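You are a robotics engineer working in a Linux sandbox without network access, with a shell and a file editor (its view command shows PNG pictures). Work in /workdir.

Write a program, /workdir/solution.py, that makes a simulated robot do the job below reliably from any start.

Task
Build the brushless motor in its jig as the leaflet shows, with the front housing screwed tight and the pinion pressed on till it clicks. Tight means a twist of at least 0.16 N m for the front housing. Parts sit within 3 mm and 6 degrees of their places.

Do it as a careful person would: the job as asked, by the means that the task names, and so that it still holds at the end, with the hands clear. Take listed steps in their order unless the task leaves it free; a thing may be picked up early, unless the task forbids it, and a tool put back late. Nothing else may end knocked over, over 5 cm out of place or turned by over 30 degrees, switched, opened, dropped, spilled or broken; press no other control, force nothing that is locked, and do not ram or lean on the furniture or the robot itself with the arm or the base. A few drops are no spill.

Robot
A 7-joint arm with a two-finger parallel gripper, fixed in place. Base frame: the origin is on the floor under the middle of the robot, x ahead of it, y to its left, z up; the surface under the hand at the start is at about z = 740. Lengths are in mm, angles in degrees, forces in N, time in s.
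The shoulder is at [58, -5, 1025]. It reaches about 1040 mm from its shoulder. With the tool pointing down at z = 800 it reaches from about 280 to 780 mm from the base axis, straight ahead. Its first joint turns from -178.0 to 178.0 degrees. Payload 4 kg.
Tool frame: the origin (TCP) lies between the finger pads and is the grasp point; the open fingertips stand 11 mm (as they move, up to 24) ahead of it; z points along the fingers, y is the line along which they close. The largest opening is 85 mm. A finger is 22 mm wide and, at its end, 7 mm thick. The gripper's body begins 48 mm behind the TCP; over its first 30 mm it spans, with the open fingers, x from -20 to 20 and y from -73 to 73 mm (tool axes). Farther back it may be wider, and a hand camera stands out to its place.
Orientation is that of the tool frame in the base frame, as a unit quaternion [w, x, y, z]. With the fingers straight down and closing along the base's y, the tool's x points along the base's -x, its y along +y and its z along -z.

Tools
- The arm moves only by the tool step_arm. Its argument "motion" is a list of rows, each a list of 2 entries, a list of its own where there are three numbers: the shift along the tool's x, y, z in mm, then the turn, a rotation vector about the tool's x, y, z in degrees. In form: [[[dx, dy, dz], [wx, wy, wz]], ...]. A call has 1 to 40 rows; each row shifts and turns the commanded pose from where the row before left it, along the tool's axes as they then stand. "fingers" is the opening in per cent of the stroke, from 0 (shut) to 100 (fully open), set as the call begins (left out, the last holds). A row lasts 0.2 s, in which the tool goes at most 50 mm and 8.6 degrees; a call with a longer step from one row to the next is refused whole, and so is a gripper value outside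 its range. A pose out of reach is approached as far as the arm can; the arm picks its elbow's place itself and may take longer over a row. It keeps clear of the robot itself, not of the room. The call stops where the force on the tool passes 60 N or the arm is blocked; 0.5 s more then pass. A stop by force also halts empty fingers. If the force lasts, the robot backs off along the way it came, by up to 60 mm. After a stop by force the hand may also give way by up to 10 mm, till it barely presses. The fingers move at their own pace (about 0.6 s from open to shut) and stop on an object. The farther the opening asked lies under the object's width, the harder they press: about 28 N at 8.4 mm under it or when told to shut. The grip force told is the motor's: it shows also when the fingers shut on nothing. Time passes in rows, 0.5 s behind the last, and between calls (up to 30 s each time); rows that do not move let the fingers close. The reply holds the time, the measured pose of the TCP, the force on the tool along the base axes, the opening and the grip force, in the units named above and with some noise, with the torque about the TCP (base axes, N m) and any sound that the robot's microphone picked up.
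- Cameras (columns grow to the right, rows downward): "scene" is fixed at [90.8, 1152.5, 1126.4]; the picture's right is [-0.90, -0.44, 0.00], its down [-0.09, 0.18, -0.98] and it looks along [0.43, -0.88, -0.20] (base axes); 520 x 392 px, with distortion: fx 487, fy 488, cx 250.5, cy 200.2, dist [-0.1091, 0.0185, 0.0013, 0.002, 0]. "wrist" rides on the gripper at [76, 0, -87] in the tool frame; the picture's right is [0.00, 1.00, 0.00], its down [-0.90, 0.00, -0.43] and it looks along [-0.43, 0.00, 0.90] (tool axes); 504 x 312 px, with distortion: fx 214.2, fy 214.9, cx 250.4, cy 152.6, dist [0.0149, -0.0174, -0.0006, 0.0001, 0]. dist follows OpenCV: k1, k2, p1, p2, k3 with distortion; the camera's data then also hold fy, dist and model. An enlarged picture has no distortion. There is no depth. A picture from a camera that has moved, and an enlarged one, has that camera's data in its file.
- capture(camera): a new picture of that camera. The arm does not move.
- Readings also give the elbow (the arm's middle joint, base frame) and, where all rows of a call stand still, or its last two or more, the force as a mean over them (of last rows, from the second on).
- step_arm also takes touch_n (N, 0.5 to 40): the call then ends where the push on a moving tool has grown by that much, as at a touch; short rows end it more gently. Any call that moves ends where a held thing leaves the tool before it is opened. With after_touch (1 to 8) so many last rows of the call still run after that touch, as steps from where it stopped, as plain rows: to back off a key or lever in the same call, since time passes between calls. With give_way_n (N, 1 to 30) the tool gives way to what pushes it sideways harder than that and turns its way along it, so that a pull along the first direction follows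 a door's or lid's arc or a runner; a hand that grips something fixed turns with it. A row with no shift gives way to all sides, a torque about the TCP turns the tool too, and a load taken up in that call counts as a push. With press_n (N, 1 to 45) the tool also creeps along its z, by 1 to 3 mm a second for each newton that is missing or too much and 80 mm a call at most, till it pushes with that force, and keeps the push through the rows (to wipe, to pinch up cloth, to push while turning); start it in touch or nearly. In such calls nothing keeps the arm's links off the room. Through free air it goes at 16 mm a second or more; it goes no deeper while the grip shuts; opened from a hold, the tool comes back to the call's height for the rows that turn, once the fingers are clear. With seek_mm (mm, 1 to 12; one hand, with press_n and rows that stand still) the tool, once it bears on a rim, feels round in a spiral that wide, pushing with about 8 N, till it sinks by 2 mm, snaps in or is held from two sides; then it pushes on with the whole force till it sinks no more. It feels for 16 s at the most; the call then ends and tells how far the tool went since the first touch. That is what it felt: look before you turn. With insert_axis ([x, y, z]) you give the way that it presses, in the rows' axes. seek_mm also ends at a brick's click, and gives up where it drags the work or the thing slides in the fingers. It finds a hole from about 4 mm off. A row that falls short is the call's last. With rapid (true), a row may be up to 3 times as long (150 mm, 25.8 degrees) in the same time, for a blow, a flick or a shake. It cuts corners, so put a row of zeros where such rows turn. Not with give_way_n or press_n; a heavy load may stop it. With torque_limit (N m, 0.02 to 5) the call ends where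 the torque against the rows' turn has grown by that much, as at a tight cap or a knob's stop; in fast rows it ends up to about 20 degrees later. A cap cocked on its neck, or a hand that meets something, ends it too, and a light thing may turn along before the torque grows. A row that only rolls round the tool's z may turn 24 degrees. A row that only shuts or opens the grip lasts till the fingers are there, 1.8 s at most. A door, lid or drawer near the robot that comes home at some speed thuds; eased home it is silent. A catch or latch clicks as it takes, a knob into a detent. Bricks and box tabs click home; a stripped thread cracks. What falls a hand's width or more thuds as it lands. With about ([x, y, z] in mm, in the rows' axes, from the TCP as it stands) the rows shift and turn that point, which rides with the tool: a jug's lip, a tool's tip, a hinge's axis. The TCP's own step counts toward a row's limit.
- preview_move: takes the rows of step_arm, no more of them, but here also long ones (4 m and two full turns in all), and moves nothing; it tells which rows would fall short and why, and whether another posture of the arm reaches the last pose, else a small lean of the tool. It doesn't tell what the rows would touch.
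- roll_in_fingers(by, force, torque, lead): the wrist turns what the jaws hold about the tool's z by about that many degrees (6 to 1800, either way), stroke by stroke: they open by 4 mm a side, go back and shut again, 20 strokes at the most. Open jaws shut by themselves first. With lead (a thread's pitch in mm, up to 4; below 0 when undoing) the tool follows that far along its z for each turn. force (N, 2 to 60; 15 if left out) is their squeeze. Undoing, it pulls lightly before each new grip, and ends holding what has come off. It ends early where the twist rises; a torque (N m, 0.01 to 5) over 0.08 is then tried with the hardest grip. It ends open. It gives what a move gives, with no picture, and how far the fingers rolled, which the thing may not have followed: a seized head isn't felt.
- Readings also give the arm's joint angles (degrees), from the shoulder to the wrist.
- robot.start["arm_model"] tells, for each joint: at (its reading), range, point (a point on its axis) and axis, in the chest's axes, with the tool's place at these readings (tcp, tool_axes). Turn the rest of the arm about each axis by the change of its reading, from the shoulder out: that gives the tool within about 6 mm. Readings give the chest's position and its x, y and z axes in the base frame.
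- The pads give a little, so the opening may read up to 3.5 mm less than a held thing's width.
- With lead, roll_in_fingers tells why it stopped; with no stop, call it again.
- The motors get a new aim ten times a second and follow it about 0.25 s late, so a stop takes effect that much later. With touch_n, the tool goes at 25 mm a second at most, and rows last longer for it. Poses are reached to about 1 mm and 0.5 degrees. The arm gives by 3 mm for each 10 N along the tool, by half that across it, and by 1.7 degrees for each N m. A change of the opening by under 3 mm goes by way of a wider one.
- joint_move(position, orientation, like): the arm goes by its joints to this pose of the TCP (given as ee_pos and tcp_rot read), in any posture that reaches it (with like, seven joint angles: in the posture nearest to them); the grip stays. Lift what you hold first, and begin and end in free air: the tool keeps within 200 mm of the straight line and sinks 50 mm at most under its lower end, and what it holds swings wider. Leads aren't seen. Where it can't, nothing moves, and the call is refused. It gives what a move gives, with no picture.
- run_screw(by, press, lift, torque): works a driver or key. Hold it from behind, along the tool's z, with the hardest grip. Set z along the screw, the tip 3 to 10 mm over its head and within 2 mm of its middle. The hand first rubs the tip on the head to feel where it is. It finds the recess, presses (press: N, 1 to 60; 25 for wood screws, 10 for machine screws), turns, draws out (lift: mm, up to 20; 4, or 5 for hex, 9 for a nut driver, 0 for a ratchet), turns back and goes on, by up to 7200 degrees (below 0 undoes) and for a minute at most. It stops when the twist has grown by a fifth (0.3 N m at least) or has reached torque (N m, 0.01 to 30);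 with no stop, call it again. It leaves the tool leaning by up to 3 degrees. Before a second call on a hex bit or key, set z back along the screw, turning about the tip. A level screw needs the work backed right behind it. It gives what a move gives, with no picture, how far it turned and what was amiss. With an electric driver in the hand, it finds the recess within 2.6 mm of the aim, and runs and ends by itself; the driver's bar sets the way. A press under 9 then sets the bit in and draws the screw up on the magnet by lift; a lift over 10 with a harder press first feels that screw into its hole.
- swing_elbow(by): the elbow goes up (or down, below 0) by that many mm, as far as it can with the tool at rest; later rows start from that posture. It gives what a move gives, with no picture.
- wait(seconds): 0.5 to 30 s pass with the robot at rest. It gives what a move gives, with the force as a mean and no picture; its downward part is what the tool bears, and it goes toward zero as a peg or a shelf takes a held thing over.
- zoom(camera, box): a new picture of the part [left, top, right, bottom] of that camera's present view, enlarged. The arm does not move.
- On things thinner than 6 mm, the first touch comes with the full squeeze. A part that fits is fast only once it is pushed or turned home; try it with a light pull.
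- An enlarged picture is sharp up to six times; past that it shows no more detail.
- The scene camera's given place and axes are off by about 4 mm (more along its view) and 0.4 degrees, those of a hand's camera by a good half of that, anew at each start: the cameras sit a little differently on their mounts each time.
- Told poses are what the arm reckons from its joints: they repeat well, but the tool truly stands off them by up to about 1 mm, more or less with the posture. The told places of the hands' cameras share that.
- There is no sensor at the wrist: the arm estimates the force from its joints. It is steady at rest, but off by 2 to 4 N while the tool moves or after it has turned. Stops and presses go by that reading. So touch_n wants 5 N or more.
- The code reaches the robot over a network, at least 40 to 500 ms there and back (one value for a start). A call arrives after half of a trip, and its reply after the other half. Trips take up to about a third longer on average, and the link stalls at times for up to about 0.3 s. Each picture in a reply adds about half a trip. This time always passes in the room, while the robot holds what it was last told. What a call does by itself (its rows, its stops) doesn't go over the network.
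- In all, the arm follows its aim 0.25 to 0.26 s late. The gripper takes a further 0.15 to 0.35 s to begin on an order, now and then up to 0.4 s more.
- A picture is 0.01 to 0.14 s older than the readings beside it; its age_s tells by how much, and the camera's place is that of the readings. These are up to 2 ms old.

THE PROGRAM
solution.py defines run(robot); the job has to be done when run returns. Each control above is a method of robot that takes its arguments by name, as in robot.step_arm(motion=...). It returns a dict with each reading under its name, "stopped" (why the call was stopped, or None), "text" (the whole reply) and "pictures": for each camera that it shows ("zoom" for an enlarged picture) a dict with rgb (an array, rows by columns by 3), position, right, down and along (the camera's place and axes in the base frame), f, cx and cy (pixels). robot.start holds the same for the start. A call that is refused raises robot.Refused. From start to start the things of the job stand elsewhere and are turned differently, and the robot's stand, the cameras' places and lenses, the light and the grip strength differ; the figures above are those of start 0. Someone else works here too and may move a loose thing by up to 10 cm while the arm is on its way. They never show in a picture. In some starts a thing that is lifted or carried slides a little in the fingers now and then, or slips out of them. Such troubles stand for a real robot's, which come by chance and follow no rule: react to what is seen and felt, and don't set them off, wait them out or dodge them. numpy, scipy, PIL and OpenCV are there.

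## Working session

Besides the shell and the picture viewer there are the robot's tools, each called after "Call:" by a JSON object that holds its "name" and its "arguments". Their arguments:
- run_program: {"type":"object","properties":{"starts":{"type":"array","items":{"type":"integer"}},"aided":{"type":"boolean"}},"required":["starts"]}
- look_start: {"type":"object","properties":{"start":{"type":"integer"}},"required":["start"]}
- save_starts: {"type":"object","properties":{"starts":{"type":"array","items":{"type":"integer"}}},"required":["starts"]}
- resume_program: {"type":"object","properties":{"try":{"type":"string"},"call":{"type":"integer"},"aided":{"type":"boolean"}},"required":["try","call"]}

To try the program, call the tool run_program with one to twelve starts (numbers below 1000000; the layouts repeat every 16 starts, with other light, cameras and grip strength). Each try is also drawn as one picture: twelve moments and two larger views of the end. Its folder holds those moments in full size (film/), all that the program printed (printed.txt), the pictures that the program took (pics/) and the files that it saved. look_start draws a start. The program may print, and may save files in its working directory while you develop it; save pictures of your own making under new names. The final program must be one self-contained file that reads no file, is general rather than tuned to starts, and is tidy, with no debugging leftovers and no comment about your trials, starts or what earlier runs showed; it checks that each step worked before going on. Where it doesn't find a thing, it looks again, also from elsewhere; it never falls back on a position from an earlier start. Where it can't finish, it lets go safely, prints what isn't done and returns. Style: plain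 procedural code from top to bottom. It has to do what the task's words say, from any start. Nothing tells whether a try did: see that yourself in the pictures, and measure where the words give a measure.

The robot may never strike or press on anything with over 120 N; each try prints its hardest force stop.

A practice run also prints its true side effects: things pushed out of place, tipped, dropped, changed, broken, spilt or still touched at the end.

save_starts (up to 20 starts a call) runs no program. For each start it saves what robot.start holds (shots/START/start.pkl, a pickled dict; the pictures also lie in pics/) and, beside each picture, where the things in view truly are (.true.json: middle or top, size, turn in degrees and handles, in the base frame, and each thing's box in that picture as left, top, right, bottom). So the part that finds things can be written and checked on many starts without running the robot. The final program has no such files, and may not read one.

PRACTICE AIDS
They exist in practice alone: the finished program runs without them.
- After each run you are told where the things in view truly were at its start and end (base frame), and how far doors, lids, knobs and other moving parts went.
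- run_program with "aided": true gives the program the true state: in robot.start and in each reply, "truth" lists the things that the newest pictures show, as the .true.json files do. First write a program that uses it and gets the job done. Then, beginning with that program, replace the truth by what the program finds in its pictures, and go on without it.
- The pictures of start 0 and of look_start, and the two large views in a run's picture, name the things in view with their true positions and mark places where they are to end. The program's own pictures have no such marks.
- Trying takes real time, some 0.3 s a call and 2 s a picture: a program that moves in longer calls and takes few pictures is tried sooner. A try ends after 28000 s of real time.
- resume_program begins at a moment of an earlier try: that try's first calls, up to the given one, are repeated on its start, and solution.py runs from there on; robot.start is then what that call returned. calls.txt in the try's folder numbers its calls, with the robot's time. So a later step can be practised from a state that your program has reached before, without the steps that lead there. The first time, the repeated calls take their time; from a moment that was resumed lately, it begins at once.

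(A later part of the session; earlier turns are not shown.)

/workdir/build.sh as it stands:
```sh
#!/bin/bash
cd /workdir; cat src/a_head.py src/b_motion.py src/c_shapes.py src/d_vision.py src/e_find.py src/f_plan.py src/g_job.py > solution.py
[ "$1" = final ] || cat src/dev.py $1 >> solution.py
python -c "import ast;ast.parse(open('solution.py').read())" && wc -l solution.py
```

View /workdir/pics/a.png

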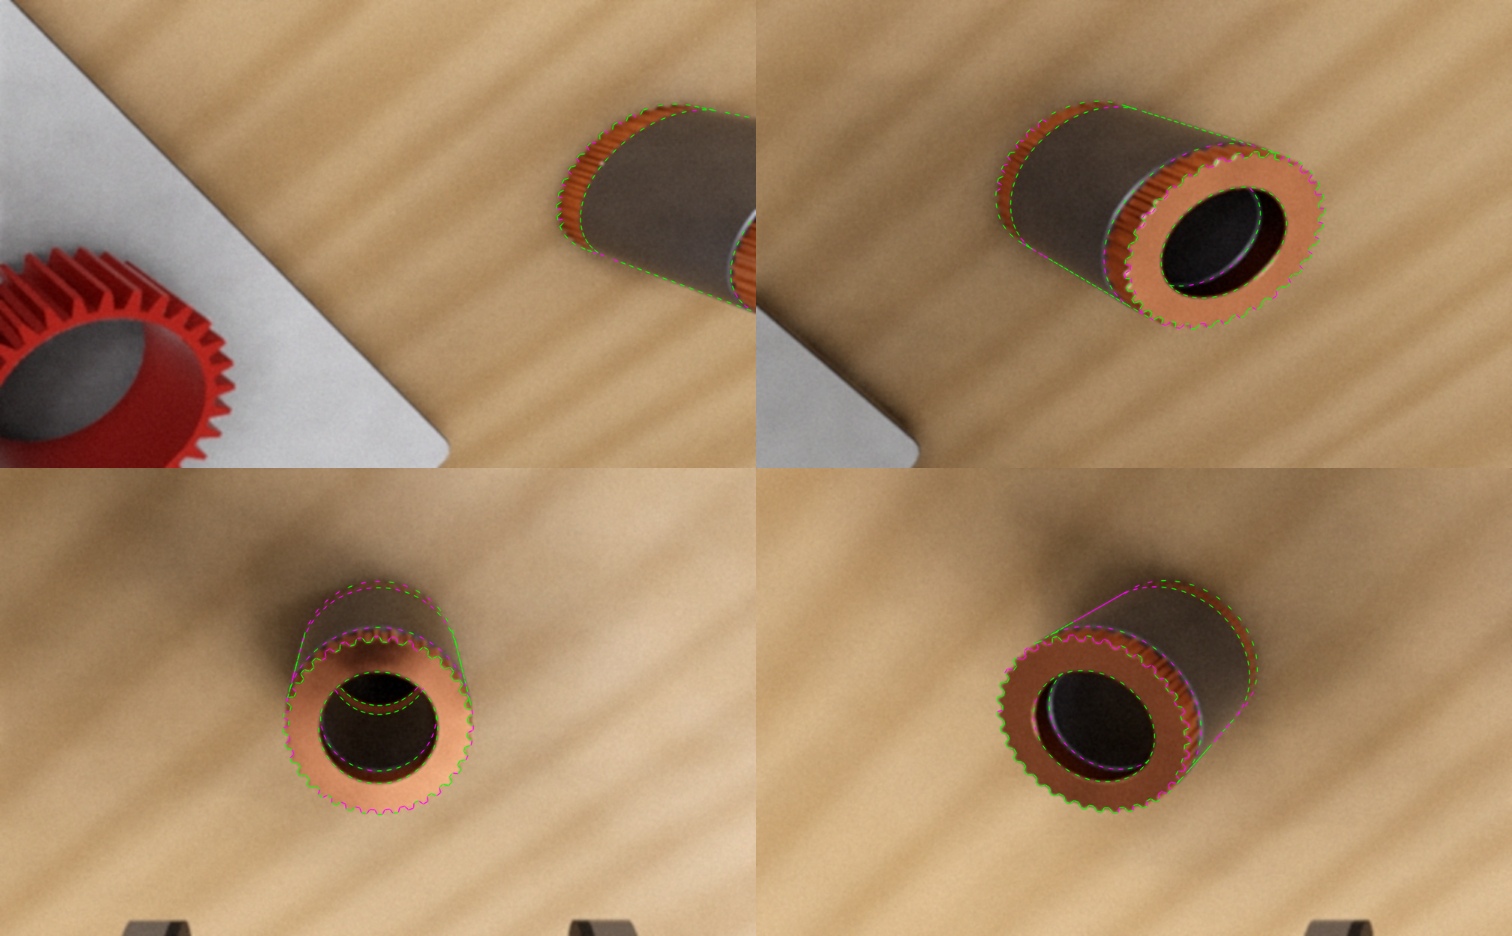

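Call:
{"name": "run_program", "arguments": {"starts": [316,332,348,322,338,323,314,317,326,320,312,318], "aided": true}}

```text
start 316: the program ran to its end; ended at 599 s after 361 calls; force stops 0; side effects: none; picture: runs/031_start316/film.png
truly, at the start (base frame, mm): sensor disc middle [549.0, 367.0, 756.0], turned 97.0 degrees; stator middle [697.0, 143.0, 762.0], turned 179.0 degrees; rotor middle [589.0, -178.0, 777.0], turned -131.0 degrees; cooling fan middle [516.0, -56.0, 761.0], turned -99.0 degrees; heat sink middle [706.0, 476.0, 759.0], turned 43.0 degrees; front housing middle [614.0, -26.0, 776.0], turned -24.0 degrees; brass pinion middle [599.0, -77.0, 756.0], turned -99.0 degrees; motor jig middle [595.0, 170.0, 765.0], turned -90.0 degrees; rotor board middle [572.0, -24.0, 751.0], turned -99.0 degrees; motor leaflet middle [856.0, 171.0, 873.0], turned -91.0 degrees; stator board middle [621.0, 396.0, 744.0], turned -82.0 degrees
truly, at the end (base frame, mm): heat sink middle [595.0, 170.0, 790.0], turned 50.0 degrees; front housing middle [595.0, 170.0, 812.0], turned -4.0 degrees; brass pinion middle [596.0, 170.0, 852.0], turned -73.0 degrees; motor jig middle [595.0, 170.0, 765.0], turned -90.0 degrees; rotor board middle [572.0, -24.0, 751.0], turned -99.0 degrees; stator board middle [621.0, 396.0, 744.0], turned -82.0 degrees; motor leaflet middle [856.0, 171.0, 873.0], turned -91.0 degrees
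the sensor disc is in place
the stator is in place
the rotor is in place
the cooling fan is in place
turning the front housing with up to 0.22 N m: the twist at the wrist rose to the torque asked for
the front housing is in place
the heat sink slipped out of the fingers; looking again
the heat sink is in place
the pinion has clicked
the pinion is in place

start 332: the program ran to its end; ended at 599 s after 357 calls; force stops 0; side effects: none; picture: runs/031_start332/film.png
truly, at the start (base frame, mm): sensor disc middle [549.0, 367.0, 756.0], turned 97.0 degrees; stator middle [697.0, 143.0, 762.0], turned 179.0 degrees; rotor middle [589.0, -178.0, 777.0], turned -131.0 degrees; cooling fan middle [516.0, -56.0, 761.0], turned -99.0 degrees; heat sink middle [706.0, 476.0, 759.0], turned 43.0 degrees; front housing middle [614.0, -26.0, 776.0], turned -24.0 degrees; brass pinion middle [599.0, -77.0, 756.0], turned -99.0 degrees; motor jig middle [595.0, 170.0, 765.0], turned -90.0 degrees; stator board middle [621.0, 396.0, 744.0], turned -82.0 degrees
truly, at the end (base frame, mm): heat sink middle [595.0, 170.0, 790.0], turned -34.0 degrees; front housing middle [595.0, 170.0, 812.0], turned -3.0 degrees; brass pinion middle [595.0, 171.0, 852.0], turned -73.0 degrees; motor jig middle [595.0, 170.0, 765.0], turned -90.0 degrees; rotor board middle [572.0, -24.0, 751.0], turned -99.0 degrees; stator board middle [621.0, 396.0, 744.0], turned -82.0 degrees; motor leaflet middle [856.0, 171.0, 873.0], turned -91.0 degrees
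the sensor disc is in place
the stator is in place
the rotor is in place
the cooling fan is in place
turning the front housing with up to 0.22 N m: the twist at the wrist rose to the torque asked for
the front housing is in place
the heat sink is in place
the pinion has clicked
the pinion is in place

start 348: the program ran to its end; ended at 629 s after 355 calls; force stops 0; side effects: none; picture: runs/031_start348/film.png
truly, at the start (base frame, mm): sensor disc middle [549.0, 367.0, 756.0], turned 97.0 degrees; stator middle [697.0, 143.0, 762.0], turned 179.0 degrees; rotor middle [589.0, -178.0, 777.0], turned -131.0 degrees; cooling fan middle [516.0, -56.0, 761.0], turned -99.0 degrees; heat sink middle [706.0, 476.0, 759.0], turned 43.0 degrees; front housing middle [614.0, -26.0, 776.0], turned -24.0 degrees; brass pinion middle [599.0, -77.0, 756.0], turned -99.0 degrees; rotor board middle [572.0, -24.0, 751.0], turned -99.0 degrees
truly, at the end (base frame, mm): heat sink middle [595.0, 170.0, 790.0], turned -15.0 degrees; front housing middle [595.0, 170.0, 812.0], turned -4.0 degrees; brass pinion middle [595.0, 170.0, 852.0], turned -73.0 degrees; motor jig middle [595.0, 170.0, 765.0], turned -90.0 degrees; rotor board middle [572.0, -24.0, 751.0], turned -99.0 degrees; stator board middle [621.0, 396.0, 744.0], turned -82.0 degrees; motor leaflet middle [856.0, 171.0, 873.0], turned -91.0 degrees
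the sensor disc is in place
the stator is in place
the rotor is in place
the cooling fan is in place
turning the front housing with up to 0.22 N m: the twist at the wrist rose to the torque asked for
the front housing is in place
the heat sink is in place
the pinion has clicked
the pinion is in place

start 322: the program ran to its end; ended at 676 s after 368 calls; force stops 0; side effects: none; picture: runs/031_start322/film.png
truly, at the start (base frame, mm): sensor disc middle [748.0, 183.0, 748.0], turned -156.0 degrees; stator middle [708.0, 536.0, 762.0], turned 18.0 degrees; rotor middle [504.0, -23.0, 777.0], turned -143.0 degrees; cooling fan middle [595.0, -80.0, 761.0], turned -90.0 degrees; heat sink middle [634.0, 421.0, 761.0], turned -131.0 degrees; front housing middle [682.0, 40.0, 776.0], turned 165.0 degrees; brass pinion middle [677.0, -58.0, 756.0], turned 41.0 degrees; stator board middle [645.0, 380.0, 744.0], turned -90.0 degrees; motor jig middle [645.0, 170.0, 765.0], turned -90.0 degrees
truly, at the end (base frame, mm): heat sink middle [645.0, 170.0, 790.0], turned -152.0 degrees; front housing middle [645.0, 170.0, 812.0], turned 177.0 degrees; brass pinion middle [645.0, 170.0, 852.0], turned 62.0 degrees; motor jig middle [645.0, 170.0, 765.0], turned -90.0 degrees; rotor board middle [645.0, -40.0, 751.0], turned -90.0 degrees; stator board middle [645.0, 380.0, 744.0], turned -90.0 degrees; motor leaflet middle [915.0, 142.0, 873.0], turned -88.0 degrees
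the sensor disc is in place
the stator is in place
the rotor is in place
the cooling fan is in place
turning the front housing with up to 0.22 N m: the twist at the wrist rose to the torque asked for
the front housing is in place
the heat sink is in place
the pinion has clicked
the pinion is in place

start 338: the program ran to its end; ended at 577 s after 355 calls; force stops 0; side effects: none; picture: runs/031_start338/film.png
truly, at the start (base frame, mm): sensor disc middle [748.0, 184.0, 748.0], turned -156.0 degrees; stator middle [707.0, 536.0, 762.0], turned 18.0 degrees; rotor middle [504.0, -23.0, 777.0], turned -143.0 degrees; cooling fan middle [595.0, -80.0, 761.0], turned -90.0 degrees; heat sink middle [634.0, 421.0, 761.0], turned -131.0 degrees; front housing middle [682.0, 40.0, 776.0], turned 165.0 degrees; brass pinion middle [677.0, -58.0, 756.0], turned 41.0 degrees; stator board middle [645.0, 380.0, 744.0], turned -90.0 degrees; motor jig middle [645.0, 170.0, 765.0], turned -90.0 degrees
truly, at the end (base frame, mm): heat sink middle [645.0, 170.0, 790.0], turned -152.0 degrees; front housing middle [645.0, 170.0, 812.0], turned -179.0 degrees; brass pinion middle [645.0, 171.0, 852.0], turned 61.0 degrees; motor jig middle [645.0, 170.0, 765.0], turned -90.0 degrees; rotor board middle [645.0, -40.0, 751.0], turned -90.0 degrees; stator board middle [645.0, 380.0, 744.0], turned -90.0 degrees; motor leaflet middle [915.0, 142.0, 873.0], turned -88.0 degrees
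the sensor disc is in place
the stator slipped out of the fingers; looking again
the stator is in place
the rotor is in place
the cooling fan is in place
turning the front housing with up to 0.22 N m: the twist at the wrist rose to the torque asked for
the front housing is in place
the heat sink is in place
the pinion has clicked
the pinion is in place

start 323: the program ran to its end; ended at 749 s after 404 calls; force stops 0; side effects: none; picture: runs/031_start323/film.png
truly, at the start (base frame, mm): sensor disc middle [633.0, 367.0, 756.0], turned -112.0 degrees; stator middle [431.0, 241.0, 762.0], turned 73.0 degrees; rotor middle [444.0, -139.0, 750.0], turned 99.0 degrees; cooling fan middle [552.0, -217.0, 761.0], turned -79.0 degrees; heat sink middle [554.0, 237.0, 761.0], turned -73.0 degrees; front housing middle [628.0, -126.0, 776.0], turned -79.0 degrees; brass pinion middle [619.0, -187.0, 756.0], turned 161.0 degrees; motor jig middle [595.0, 70.0, 765.0], turned -90.0 degrees; stator board middle [595.0, 280.0, 744.0], turned -90.0 degrees
truly, at the end (base frame, mm): heat sink middle [595.0, 70.0, 790.0], turned -93.0 degrees; front housing middle [595.0, 70.0, 812.0], turned -58.0 degrees; brass pinion middle [595.0, 70.0, 852.0], turned -173.0 degrees; motor jig middle [595.0, 70.0, 765.0], turned -90.0 degrees; rotor board middle [593.0, -168.0, 751.0], turned -79.0 degrees; stator board middle [595.0, 280.0, 744.0], turned -90.0 degrees; motor leaflet middle [850.0, 72.0, 873.0], turned -88.0 degrees
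the sensor disc is in place
the stator is in place
the rotor is in place
the cooling fan is in place
turning the front housing with up to 0.22 N m: the twist at the wrist rose to the torque asked for
the front housing is in place
the heat sink is in place
the pinion has clicked
the pinion is in place

start 314: the program ran to its end; ended at 669 s after 389 calls; force stops 0; side effects: none; picture: runs/031_start314/film.png
truly, at the start (base frame, mm): sensor disc middle [704.0, 350.0, 753.0], turned -13.0 degrees; stator middle [491.0, 471.0, 762.0], turned 87.0 degrees; rotor middle [730.0, -93.0, 777.0], turned -1.0 degrees; cooling fan middle [543.0, -126.0, 761.0], turned -87.0 degrees; heat sink middle [415.0, 203.0, 753.0], turned -169.0 degrees; front housing middle [632.0, 51.0, 763.0], turned 176.0 degrees; brass pinion middle [628.0, -130.0, 756.0], turned -87.0 degrees; rotor board middle [591.0, -84.0, 751.0], turned -87.0 degrees
truly, at the end (base frame, mm): heat sink middle [595.0, 170.0, 790.0], turned -174.0 degrees; front housing middle [595.0, 170.0, 812.0], turned -72.0 degrees; brass pinion middle [595.0, 170.0, 852.0], turned -46.0 degrees; motor jig middle [595.0, 170.0, 765.0], turned -90.0 degrees; stator board middle [599.0, 361.0, 744.0], turned -80.0 degrees; rotor board middle [591.0, -84.0, 751.0], turned -87.0 degrees; motor leaflet middle [851.0, 180.0, 873.0], turned -93.0 degrees
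the sensor disc is in place
the stator is in place
the rotor is in place
the cooling fan is in place
turning the front housing with up to 0.22 N m: the twist at the wrist rose to the torque asked for
the front housing is in place
the heat sink is in place
the pinion has clicked
the pinion is in place

start 317: the program ran to its end; ended at 624 s after 373 calls; force stops 0; side effects: none; picture: runs/031_start317/film.png
truly, at the start (base frame, mm): sensor disc middle [505.0, -562.0, 748.0], turned -70.0 degrees; stator middle [408.0, -256.0, 762.0], turned 117.0 degrees; rotor middle [152.0, -527.0, 777.0], turned -100.0 degrees; cooling fan middle [203.0, -650.0, 761.0], turned -131.0 degrees; heat sink middle [638.0, -403.0, 761.0], turned -175.0 degrees; front housing middle [332.0, -618.0, 776.0], turned -6.0 degrees; brass pinion middle [234.0, -716.0, 756.0], turned -90.0 degrees; stator board middle [585.0, -330.0, 744.0], turned -134.0 degrees
truly, at the end (base frame, mm): heat sink middle [435.0, -478.0, 790.0], turned 167.0 degrees; front housing middle [435.0, -477.0, 812.0], turned 9.0 degrees; brass pinion middle [435.0, -477.0, 852.0], turned -65.0 degrees; motor jig middle [435.0, -477.0, 765.0], turned -135.0 degrees; stator board middle [585.0, -330.0, 744.0], turned -134.0 degrees; rotor board middle [267.0, -653.0, 751.0], turned -131.0 degrees; motor leaflet middle [611.0, -675.0, 873.0], turned -135.0 degrees
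the sensor disc is in place
the stator is in place
the rotor is in place
the cooling fan is in place
turning the front housing with up to 0.22 N m: the twist at the wrist rose to the torque asked for
the front housing is in place
the heat sink is in place
the pinion has clicked
the pinion is in place

start 326: the program ran to its end; ended at 819 s after 434 calls; force stops 0; side effects: none; picture: runs/031_start326/film.png
truly, at the start (base frame, mm): sensor disc middle [695.0, 254.0, 753.0], turned 177.0 degrees; stator middle [512.0, 303.0, 770.0], turned 57.0 degrees; rotor middle [703.0, -20.0, 777.0], turned 101.0 degrees; cooling fan middle [533.0, -123.0, 761.0], turned -82.0 degrees; heat sink middle [444.0, 447.0, 753.0], turned 51.0 degrees; front housing middle [613.0, -35.0, 776.0], turned -82.0 degrees; brass pinion middle [615.0, -86.0, 756.0], turned 81.0 degrees; motor jig middle [595.0, 120.0, 765.0], turned -90.0 degrees; rotor board middle [577.0, -76.0, 751.0], turned -82.0 degrees; stator board middle [595.0, 330.0, 744.0], turned -90.0 degrees
truly, at the end (base frame, mm): heat sink middle [595.0, 120.0, 790.0], turned 20.0 degrees; front housing middle [595.0, 120.0, 812.0], turned 113.0 degrees; brass pinion middle [595.0, 121.0, 852.0], turned 103.0 degrees; motor jig middle [595.0, 120.0, 765.0], turned -90.0 degrees; rotor board middle [577.0, -76.0, 751.0], turned -82.0 degrees; stator board middle [595.0, 330.0, 744.0], turned -90.0 degrees; motor leaflet middle [848.0, 205.0, 873.0], turned -88.0 degrees
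the sensor disc is in place
the stator is in place
the rotor is in place
the cooling fan is in place
the front housing slipped out of the fingers; looking again
turning the front housing with up to 0.22 N m: the twist at the wrist rose to the torque asked for
the front housing is in place
the heat sink is no longer where it was; looking again
the heat sink is in place
the pinion has clicked
the pinion is in place

start 320: the program ran to its end; ended at 565 s after 338 calls; force stops 0; side effects: none; picture: runs/031_start320/film.png
truly, at the start (base frame, mm): sensor disc middle [802.0, 23.0, 748.0], turned 167.0 degrees; stator middle [608.0, 102.0, 762.0], turned 4.0 degrees; rotor middle [545.0, 179.0, 777.0], turned 105.0 degrees; cooling fan middle [626.0, -149.0, 761.0], turned -100.0 degrees; heat sink middle [610.0, 384.0, 761.0], turned 49.0 degrees; front housing middle [712.0, -103.0, 776.0], turned -96.0 degrees; brass pinion middle [699.0, -171.0, 756.0], turned -74.0 degrees; motor jig middle [695.0, 120.0, 765.0], turned -90.0 degrees; rotor board middle [682.0, -118.0, 751.0], turned -100.0 degrees; stator board middle [695.0, 330.0, 744.0], turned -90.0 degrees
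truly, at the end (base frame, mm): heat sink middle [695.0, 120.0, 790.0], turned 26.0 degrees; front housing middle [695.0, 120.0, 812.0], turned -76.0 degrees; brass pinion middle [695.0, 121.0, 852.0], turned -48.0 degrees; motor jig middle [695.0, 120.0, 765.0], turned -90.0 degrees; rotor board middle [682.0, -118.0, 751.0], turned -100.0 degrees; stator board middle [695.0, 330.0, 744.0], turned -90.0 degrees; motor leaflet middle [953.0, 146.0, 873.0], turned -85.0 degrees
the sensor disc is in place
the stator is in place
the rotor is in place
the cooling fan is in place
turning the front housing with up to 0.22 N m: the twist at the wrist rose to the torque asked for
the front housing is in place
the heat sink is in place
the pinion has clicked
the pinion is in place

start 312: the program ran to its end; ended at 678 s after 346 calls; force stops 0; side effects: none; picture: runs/031_start312/film.png
truly, at the start (base frame, mm): sensor disc middle [546.0, 222.0, 748.0], turned -117.0 degrees; stator middle [467.0, 89.0, 762.0], turned 70.0 degrees; rotor middle [774.0, 191.0, 777.0], turned 179.0 degrees; cooling fan middle [601.0, -154.0, 761.0], turned -71.0 degrees; heat sink middle [464.0, 336.0, 753.0], turned -91.0 degrees; front housing middle [664.0, -53.0, 776.0], turned -71.0 degrees; brass pinion middle [684.0, -133.0, 756.0], turned -71.0 degrees; motor jig middle [645.0, 120.0, 765.0], turned -90.0 degrees; rotor board middle [636.0, -100.0, 751.0], turned -71.0 degrees
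truly, at the end (base frame, mm): heat sink middle [645.0, 121.0, 790.0], turned -118.0 degrees; front housing middle [645.0, 120.0, 812.0], turned -53.0 degrees; brass pinion middle [645.0, 121.0, 852.0], turned -47.0 degrees; motor jig middle [645.0, 120.0, 765.0], turned -90.0 degrees; rotor board middle [636.0, -100.0, 751.0], turned -71.0 degrees; stator board middle [653.0, 322.0, 744.0], turned -84.0 degrees; motor leaflet middle [915.0, 188.0, 873.0], turned -89.0 degrees
the sensor disc is in place
the stator is in place
the rotor is in place
the cooling fan is in place
turning the front housing with up to 0.22 N m: the twist at the wrist rose to the torque asked for
the front housing is in place
the heat sink is in place
the pinion has clicked
the pinion is in place

start 318: the program ran to its end; ended at 605 s after 332 calls; force stops 0; side effects: none; picture: runs/031_start318/film.png
truly, at the start (base frame, mm): sensor disc middle [608.0, 423.0, 748.0], turned -152.0 degrees; stator middle [559.0, 77.0, 762.0], turned 144.0 degrees; rotor middle [595.0, -59.0, 785.0], turned 146.0 degrees; cooling fan middle [634.0, -133.0, 761.0], turned -88.0 degrees; heat sink middle [547.0, 296.0, 753.0], turned -94.0 degrees; front housing middle [703.0, -25.0, 776.0], turned -44.0 degrees; brass pinion middle [703.0, -157.0, 756.0], turned -20.0 degrees
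truly, at the end (base frame, mm): heat sink middle [695.0, 120.0, 790.0], turned -114.0 degrees; front housing middle [695.0, 120.0, 812.0], turned -28.0 degrees; brass pinion middle [695.0, 121.0, 852.0], turned 5.0 degrees; motor jig middle [695.0, 120.0, 765.0], turned -90.0 degrees; rotor board middle [683.0, -92.0, 751.0], turned -88.0 degrees; stator board middle [729.0, 316.0, 744.0], turned -83.0 degrees; motor leaflet middle [961.0, 185.0, 873.0], turned -93.0 degrees
the sensor disc is in place
the stator is in place
the rotor is in place
the cooling fan is in place
turning the front housing with up to 0.22 N m: the twist at the wrist rose to the torque asked for
the front housing is in place
the heat sink is in place
the pinion has clicked
the pinion is in place
```

```bash
cd /workdir && ls runs | tail -20 && ./build.sh final && wc -l solution.py && awk 'length > 120' solution.py | wc -l && grep -n -i "truth\|dev\b\|debug\|open(" solution.py | head
```

```text
030_start304
030_start305
030_start306
030_start307
030_start308
030_start309
030_start310
030_start311
031_start312
031_start314
031_start316
031_start317
031_start318
031_start320
031_start322
031_start323
031_start326
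031_start332
031_start338
031_start348
1762 solution.py
1762 solution.py
0
```

```bash
cd /workdir && sed -n 1,420p solution.py
```

```text
"""Builds the brushless motor in its jig, in the order of the leaflet.

The hand's camera finds the jig and the parts by fitting their outlines to the edges in its pictures. Each part is
then looked at closely, gripped, seen together with the build, lowered in by touch and measured in its seat.
A part that lies wrong is stood up first; one that has moved or fallen is looked for again.
Lengths are in mm, angles in degrees; p is a place and R a rotation matrix in the base frame.
"""
import copy
import itertools
from types import SimpleNamespace

import cv2
import numpy as np
from scipy.spatial import cKDTree
from scipy.spatial.transform import Rotation

UP = np.array([0.0, 0.0, 1.0])
DOWN = np.diag([-1.0, 1.0, -1.0])
STILL = [[0, 0, 0], [0, 0, 0]]
UPPER_ARM, FOREARM, HAND = 420.8, 314.4, 309.5
TABLE = 740.0

# What the robot knows at the moment; run() fills it in.
S = SimpleNamespace()


    """A step went wrong in a way that a new look and a new try may mend."""


class Stuck(Exception):
    """The job can't be carried on."""


# ---------------------------------------------------------------- geometry

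def unit(v):
    return np.asarray(v, float) / max(np.linalg.norm(v), 1e-9)


def turn(axis, degrees):
    return Rotation.from_rotvec(unit(axis) * np.radians(degrees)).as_matrix()


def angle(a, b):
    return np.degrees(np.arctan2(np.linalg.norm(np.cross(a, b)), np.dot(a, b)))


def turn_onto(a, b):
    """The shortest rotation that takes direction a to direction b."""
    axis = np.cross(a, b)
    if np.linalg.norm(axis) < 1e-9:
        axis = np.cross(a, [0.6, 0.8, 0.01])
    return turn(axis, angle(a, b))


def heading(degrees):
    return np.array([np.cos(np.radians(degrees)), np.sin(np.radians(degrees)), 0.0])


def bearing(v):
    return np.degrees(np.arctan2(v[1], v[0]))


def wrap(degrees):
    return (degrees + 180.0) % 360.0 - 180.0


def at_height(p, z):
    return np.array([p[0], p[1], z], float)


def flat_distance(a, b):
    return float(np.hypot(a[0] - b[0], a[1] - b[1]))


# ---------------------------------------------------------------- the arm

def posture(p, R):
    """Joint angles for a tool pose with the elbow up, or None if it is out of easy reach."""
    wrist = p - HAND * R[:, 2] - S.shoulder
    span = np.linalg.norm(wrist)
    if not 260 < span < UPPER_ARM + FOREARM - 9 or np.hypot(*wrist[:2]) < 120:
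        return None
    j1 = bearing(wrist)
    j4 = np.arccos((span ** 2 - UPPER_ARM ** 2 - FOREARM ** 2) / (2 * UPPER_ARM * FOREARM))
    j2 = np.arccos(wrist[2] / span) - np.arctan2(FOREARM * np.sin(j4), UPPER_ARM + FOREARM * np.cos(j4))
    W = (turn(UP, j1) @ turn([0, 1, 0], np.degrees(j2 + j4))).T @ R
    j5, j6 = -bearing(W[:, 2]), angle(W[:, 2], UP)
    j7 = wrap(180 - bearing([-W[2, 0], W[2, 1]]))
    return np.array([j1, np.degrees(j2), 0.0, np.degrees(j4), j5, j6, j7])


def reachable(p, R):
    q = posture(p, R)
    return q is not None and abs(q[4]) < 100 and 10 < q[5] < 111 and abs(q[6]) < 166


def tool_pose(place, roll):
    """Fingers straight down over a place, with the last joint at the angle roll."""
    return turn(UP, bearing(place - S.shoulder) + roll - 180) @ DOWN


def note(reply, free=False):
    """Takes in a reply; keeps an estimate of the commanded pose, from which the next rows count."""
    S.reply = reply
    w, x, y, z = reply["tcp_rot"]
    S.p, S.R = np.array(reply["ee_pos"], float), Rotation.from_quat([x, y, z, w]).as_matrix()
    S.width = reply["grip_width"]
    S.sounds += " ".join(line for line in reply["text"].splitlines() if line.startswith("heard"))
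    if free and not reply["stopped"] and np.linalg.norm(S.p - S.aim_p) < 2.5:
        S.aim_p = S.aim_p + 0.25 * (S.p - S.aim_p)
        S.aim_R = S.aim_R @ Rotation.from_rotvec(0.25 * Rotation.from_matrix(S.aim_R.T @ S.R).as_rotvec()).as_matrix()
    else:
        S.aim_p, S.aim_R = S.p.copy(), S.R.copy()
    return reply


def within_reach(p, R):
    """The place p, drawn toward the shoulder as far as the arm's length needs."""
    wrist = p - HAND * R[:, 2] - S.shoulder
    over = np.hypot(*wrist[:2]) - np.sqrt(max((UPPER_ARM + FOREARM - 12) ** 2 - wrist[2] ** 2, 0))
    return p - max(over, 0) * heading(bearing(wrist))


def lean_and_yaw(p, R):
    """Splits an orientation into a lean and a yaw that is unwound as the last joint is."""
    lean = turn_onto(-UP, R[:, 2])
    yaw, out = bearing((lean.T @ R @ DOWN)[:, 0]), bearing(p - S.shoulder)
    q = posture(within_reach(p, R), R)
    near = out - 180 + (wrap(yaw - out + 180) if q is None else q[6])
    return Rotation.from_matrix(lean).as_rotvec(degrees=True), near + wrap(yaw - near)


def between(start, end, step, lean_step, yaw_step):
    """Poses on a straight line, or on an arc round the robot if the way is long; the last joint keeps off its stop."""
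    (lean0, yaw0), (lean1, yaw1) = lean_and_yaw(*start), lean_and_yaw(*end)
    if abs(wrap(yaw1 - yaw0)) < 10:
        yaw1 = yaw0 + wrap(yaw1 - yaw0)
    sweep = bearing(end[0] - S.shoulder) - bearing(start[0] - S.shoulder)
    sweep *= abs(sweep) > 45
    a, b = start[0] - S.shoulder, turn(UP, -sweep) @ (end[0] - S.shoulder)
    length = np.linalg.norm(b - a) + np.radians(abs(sweep)) * max(np.hypot(*a[:2]), np.hypot(*b[:2]))
    n = np.ceil(max(1, length / step, np.linalg.norm(lean1 - lean0) / lean_step, abs(yaw1 - yaw0) / yaw_step))
    return [(S.shoulder + turn(UP, t * sweep) @ (a + t * (b - a)),
             Rotation.from_rotvec(lean0 + t * (lean1 - lean0), degrees=True).as_matrix()
             @ turn(UP, yaw0 + t * (yaw1 - yaw0)) @ DOWN) for t in np.arange(1, n + 1) / n]


def move(p, R=None, step=25.0, **options):
    """Moves the tool on a straight line; returns False if it was stopped on the way."""
    p, R = np.array(p, float), S.aim_R if R is None else R
    poses = between((S.aim_p, S.aim_R), (p, R), step, min(5, step), min(6, 2 * step))
    for first in range(0, len(poses), 40):
        rows = []
        for p1, R1 in poses[first:first + 40]:
            shift = S.aim_R.T @ (p1 - S.aim_p)
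            twist = Rotation.from_matrix(S.aim_R.T @ R1).as_rotvec(degrees=True)
            rows.append([shift.tolist(), twist.tolist()])
            S.aim_p, S.aim_R = p1, R1
        stopped = note(S.robot.step_arm(motion=rows, **options), free=True)["stopped"]
        if stopped and S.held is None and "left the tool" in stopped:
            return move(p, R, step, **options)
        if stopped:
            return False
    return np.linalg.norm(S.p - p) < 4


def jump(p, R):
    """Goes to a pose by the joints, with the elbow up; returns False if it didn't get there."""
    q = posture(p, R)
    if q is None:
        return move(p, R)
    try:
        S.aim_p, S.aim_R = p, R
        quaternion = np.roll(Rotation.from_matrix(R).as_quat(), 1)
        note(S.robot.joint_move(position=p.tolist(), orientation=quaternion.tolist(), like=q.tolist()), free=True)
    except S.robot.Refused:
        S.aim_p, S.aim_R = S.p, S.R
        return move(p, R)
    return not S.reply["stopped"] and np.linalg.norm(S.p - p) < 4


def fly(p, R):
    """Goes to a pose by the joints, in stages that keep close to the way."""
    return all(jump(within_reach(*pose), pose[1]) for pose in between((S.aim_p, S.aim_R), (p, R), 140, 20, 360))


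def settle(p, R=None):
    """Goes to a pose close by and takes out what the joints' friction leaves over."""
    R = S.aim_R if R is None else R
    move(p, R, step=6)
    for _ in range(4):
        if flat_distance(S.p, p) < 0.3 or S.reply["stopped"]:
            break
        move(S.aim_p + 0.7 * at_height(p - S.p, 0), R)


def set_fingers(width):
    note(S.robot.step_arm(motion=[STILL] * 3, fingers=float(np.clip(width / 0.85, 0, 100))), free=True)


# ---------------------------------------------------------------- shapes

def make_shape(rings, teeth=None, holes=None):
    """A turned part as a stack of rings (inner radius, outer radius, bottom, top, colour).

    teeth are (rings, count, root radius, width at the root, width at the tip), holes (count, circle, radius).
    The marks are points on the edges with their tangents: "fine" for a near look, "rough" for a blurred one.
    """
    def circle(centre, r):
        angles = np.linspace(0, 360, int(8 + 2.6 * r), endpoint=False)
        return [(centre + r * heading(a), heading(a + 90)) for a in angles]

    rims, height, period = set(), max(ring[3] for ring in rings), 0
    for k, (inner, outer, bottom, top, _) in enumerate(rings):
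        rims |= {(r, z) for r in (inner, 0 if teeth and k in teeth[0] else outer) if r for z in (bottom, top)}
    fine = [mark for r, z in sorted(rims) for mark in circle(z * UP, r)]
    rough = list(fine)
    if holes:
        period = 360 / holes[0]
        for a in np.arange(0, 360, period):
            fine += circle(holes[1] * heading(a) + height * UP, holes[2])
    if teeth:
        toothed, count, root, root_width, tip_width = teeth
        period, tip = 360 / count, rings[toothed[0]][1]
        blades = tip - root > 5
        for z in (rings[toothed[0]][2], rings[toothed[-1]][3]):
            rough += [] if blades else circle(z * UP, (tip + root) / 2)
            for a in np.arange(0, 360, period):
                out, side = heading(a), heading(a + 90)
                marks = [(tip * out, side), (root * heading(a + period / 2), heading(a + period / 2 + 90))]
                for sign, t in itertools.product((-0.5, 0.5), (0.25, 0.5, 0.75) if blades else (0.5,)):
                    foot, end = root * out + sign * root_width * side, tip * out + sign * tip_width * side
                    marks.append((foot + t * (end - foot), unit(end - foot)))
                marks = [(point + z * UP, tangent) for point, tangent in marks]
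                fine += marks
                rough += marks if blades else []
    return SimpleNamespace(rings=np.array([ring[:4] for ring in rings], float), colours=[ring[4] for ring in rings],
                           fine=np.array(fine), rough=np.array(rough), period=period, height=height,
                           radius=max(ring[1] for ring in rings))


SHAPES = {
    "jig": make_shape([(22.5, 30, 19, 36.5, "black"), (18, 22.5, 34, 44, "blue"), (18, 20, 44, 50.1, "steel"),
                       (0, 18, 19, 34, "blue")]),
    "sensor disc": make_shape([(2.8, 17.4, 0, 3.4, "green"), (4, 8, 3.4, 15.7, "steel")]),
    "stator": make_shape([(10.9, 17.4, 0, 6, "copper"), (10.9, 17.4, 6, 38, "steel"), (10.9, 17.4, 38, 44, "copper")],
                         teeth=((0, 2), 36, 16.4, 1.9, 1)),
    "rotor": make_shape([(0, 2.5, 0, 6, "steel"), (0, 9.7, 6, 34, "black"), (0, 7, 34, 39.6, "brass"),
                         (0, 2.5, 39.6, 73.3, "steel")]),
    "cooling fan": make_shape([(2.9, 15, 0, 1.2, "white"), (2.9, 15, 1.2, 9, "white")], teeth=((1,), 12, 7, 1.3, 1.3)),
    "front housing": make_shape([(20.5, 22.5, 0, 55, "blue"), (7.5, 21.6, 53, 56, "blue"), (3, 7.5, 53, 56, "steel")],
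                                holes=(6, 14, 3)),
    "heat sink": make_shape([(22.85, 29, 0, 26, "red")], teeth=((0,), 30, 24.9, 3, 1.1)),
    "pinion": make_shape([(2.6, 7.7, 0, 6, "brass"), (0, 10, 6, 16, "brass")], teeth=((1,), 18, 8.1, 1.8, 0.8)),
    "cup": make_shape([(10.7, 14.7, 0, 15, "steel")]),
    "peg": make_shape([(0, 7.5, 0, 8.5, "steel"), (0, 2.5, 8.5, 17, "steel")]),
}


def body(name, p, R=np.eye(3), score=0.0):
    """A part with the middle of its underside at p and its axis along the z of R; score tells how well it was seen."""
    return SimpleNamespace(name=name, shape=SHAPES[name], p=np.array(p, float), R=R, score=score)


def middle(part):
    return part.p + part.R[:, 2] * part.shape.height / 2


def moved(part, shift, rotation=None):
    """The part shifted, and turned about its middle."""
    R = part.R if rotation is None else rotation @ part.R
    return body(part.name, middle(part) + shift - R[:, 2] * part.shape.height / 2, R, part.score)


def end_for_end(part):
    return moved(part, 0, turn(part.R[:, 0], 180))


def is_lying(part):
    return abs(part.R[2, 2]) < 0.7


def underside(part):
    """The height of a part's lowest point."""
    a = part.R[2, 2]
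    return part.p[2] + min(a * z - r * np.sqrt(max(0, 1 - a * a)) for _, r, *ends in part.shape.rings for z in ends)


def surface(part):
    """Points a few millimetres apart on the outside of a part."""
    points = []
    for inner, outer, bottom, top in part.shape.rings:
        a = np.linspace(0, 2 * np.pi, int(4 + 1.3 * outer), endpoint=False)
        circle = np.stack([np.cos(a), np.sin(a), 0 * a], 1)
        points += [outer * circle + z * UP for z in np.linspace(bottom, top, int((top - bottom) / 6) + 2)]
        points += [r * circle + z * UP for r in np.arange(inner, outer - 3, 7) for z in (bottom, top)]
    return np.concatenate(points) @ part.R.T + part.p


def tip_reach(width):
    """How far the fingertips stand ahead of the TCP."""
    return np.sqrt(57.15 ** 2 - (width / 2 - 6.2) ** 2) - 33.15


def finger_boxes(width):
    """Both fingers as boxes (low corner, high corner) in the tool frame."""
    tip, y = tip_reach(width), width / 2
    right = np.array([[[-11, y, tip - 38], [11, y + 7.5, tip]], [[-12, y + 7, tip - 45], [12, y + 16, tip - 8]],
                      [[-16, y + 10, -70], [16, y + 36, tip - 34]], [[-18, y + 20, -80], [18, 73, -46]]])
    left = right * [1, -1, 1]
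    left[:, :, 1] = left[:, ::-1, 1].copy()
    return np.concatenate([right, left])


def ring_hits(part, eye, targets):
    """Where each ray from the eye first meets each ring, as a share of the way to its target."""
    o, d = (eye - part.p) @ part.R, (targets - eye) @ part.R
    inner, outer, bottom, top = part.shape.rings.T[:, :, None]
    a, b, c = d[:, 0] ** 2 + d[:, 1] ** 2 + 1e-9, d[:, :2] @ o[:2], o[:2] @ o[:2]
    with np.errstate(all="ignore"):
        caps = np.array([(bottom - o[2]) / d[:, 2], (top - o[2]) / d[:, 2]])
        wall, bore = np.sqrt(b * b - a * (c - outer ** 2)), np.sqrt(b * b - a * (c - inner ** 2))
        enter, leave = np.maximum(caps.min(0), (-b - wall) / a), np.minimum(caps.max(0), (wall - b) / a)
        enter = np.where(np.abs(a * enter + b) < bore, (bore - b) / a, enter)
        return np.where((enter < leave) & (enter > 0), enter, np.inf)


def hidden_by_fingers(view, targets):
    o, d = (view.eye - view.tool_p) @ view.tool_R, (targets - view.eye) @ view.tool_R + 1e-9
    faces = ((finger_boxes(view.width) + [[-0.8], [0.8]])[:, :, None, :] - o) / d
    enter, leave = faces.min(1).max(2), faces.max(1).min(2)
    return ((enter < leave) & (enter > 0) & (enter < 0.995)).any(0)


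# ---------------------------------------------------------------- pictures

def mount(view, correction):
    """Places the camera of a view with a correction (shift and turn in the tool frame) to its told mount."""
    view.eye = view.told_eye + view.tool_R @ correction[:3]
    view.axes = Rotation.from_rotvec(view.tool_R @ correction[3:], degrees=True).as_matrix() @ view.told_axes


def make_view(picture, tool_p, tool_R, width, scale=1.0):
    """A picture with its camera, its slopes of colour and the state of the hand."""
    rgb = picture["rgb"]
    if scale < 1:
        rgb = cv2.resize(rgb, None, fx=scale, fy=scale, interpolation=cv2.INTER_AREA)
    smooth = cv2.GaussianBlur(rgb.astype(np.float32), (0, 0), 0.9)
    view = SimpleNamespace(
        picture=picture, rgb=rgb, size=np.array(rgb.shape[1::-1]), f=picture["f"] * scale,
        centre=(np.array([picture["cx"], picture["cy"]]) + 0.5) * scale - 0.5,
        told_eye=np.array(picture["position"], float),
        told_axes=Rotation.from_matrix(np.array([picture[k] for k in ("right", "down", "along")]).T).as_matrix(),
        tool_p=tool_p, tool_R=tool_R, width=width, layers=None, slack=0.3,
        slope_u=cv2.Sobel(smooth, -1, 1, 0, scale=0.125), slope_v=cv2.Sobel(smooth, -1, 0, 1, scale=0.125))
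    mount(view, S.mount)
    return view


def project(view, points):
    q = (points - view.eye) @ view.axes
    return view.centre + view.f * q[..., :2] / np.maximum(q[..., 2:], 1.0)


def on_plane(view, pixels, z):
    """Where the rays through the pixels meet the level z."""
    rays = np.concatenate([(pixels - view.centre) / view.f, np.ones_like(pixels[..., :1])], -1) @ view.axes.T
    return view.eye + rays * (z - view.eye[2]) / np.minimum(rays[..., 2:], -0.05)


def pixel_size(view, point):
    return max((point - view.eye) @ view.axes[:, 2], 1.0) / view.f


def in_sight(view, points):
    pixels = project(view, points)
    return ((pixels > 2) & (pixels < view.size - 3)).all(1) & ~hidden_by_fingers(view, points)


def sample(image, pixels):
    return cv2.remap(image, pixels.astype(np.float32), None, cv2.INTER_LINEAR, borderMode=cv2.BORDER_REPLICATE)


def direction(normals):
    """Which of eight directions each normal has."""
    return np.rint(np.arctan2(normals[:, 1], normals[:, 0]) * 8 / np.pi).astype(int) % 8


def contour(part, view, others, fine):
    """The visible points on a part's rims and sides, their normals in the picture, and the share that is in sight."""
    shape = part.shape
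    marks = shape.fine if fine else shape.rough
    points, tangents = [marks[:, 0]], [marks[:, 1]]
    eye = (view.eye - part.p) @ part.R
    for _, r, bottom, top in shape.rings:
        if np.hypot(*eye[:2]) > r + 2 and top - bottom > 3:
            heights = np.linspace(bottom, top, int((top - bottom) / 2) + 2)[1:-1, None] * UP
            grazing = np.degrees(np.arccos(r / np.hypot(*eye[:2])))
            for side in (-1, 1):
                points.append(heights + r * heading(bearing(eye) + side * grazing))
                tangents.append(np.tile(UP, (len(heights), 1)))
    points, tangents = np.concatenate(points) @ part.R.T + part.p, np.concatenate(tangents) @ part.R.T
    for thing in (part, *others):
        seen = ring_hits(thing, view.eye, points).min(0) > 0.996
        points, tangents = points[seen], tangents[seen]
    pixels = project(view, points)
    along = project(view, points + 0.1 * tangents) - pixels
    normals = along[:, ::-1] * [1, -1] / (np.linalg.norm(along, axis=1, keepdims=True) + 1e-9)
    distinct = np.unique(np.rint(pixels / 2.5) @ [8, 80000] + direction(normals), return_index=True)[1]
    seen = distinct[in_sight(view, points[distinct])]
    return points[seen], normals[seen], len(seen) / max(len(distinct), 1)


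def edge_strength(slope_u, slope_v, nu, nv):
    """From 0 to 1: how clearly the colour changes along the normal (nu, nv) rather than across it."""
    across, along = slope_u * nu + slope_v * nv, slope_u * nv - slope_v * nu
    return np.maximum(np.sqrt((across ** 2).sum(-1)) - np.sqrt((along ** 2).sum(-1)), 0)
```

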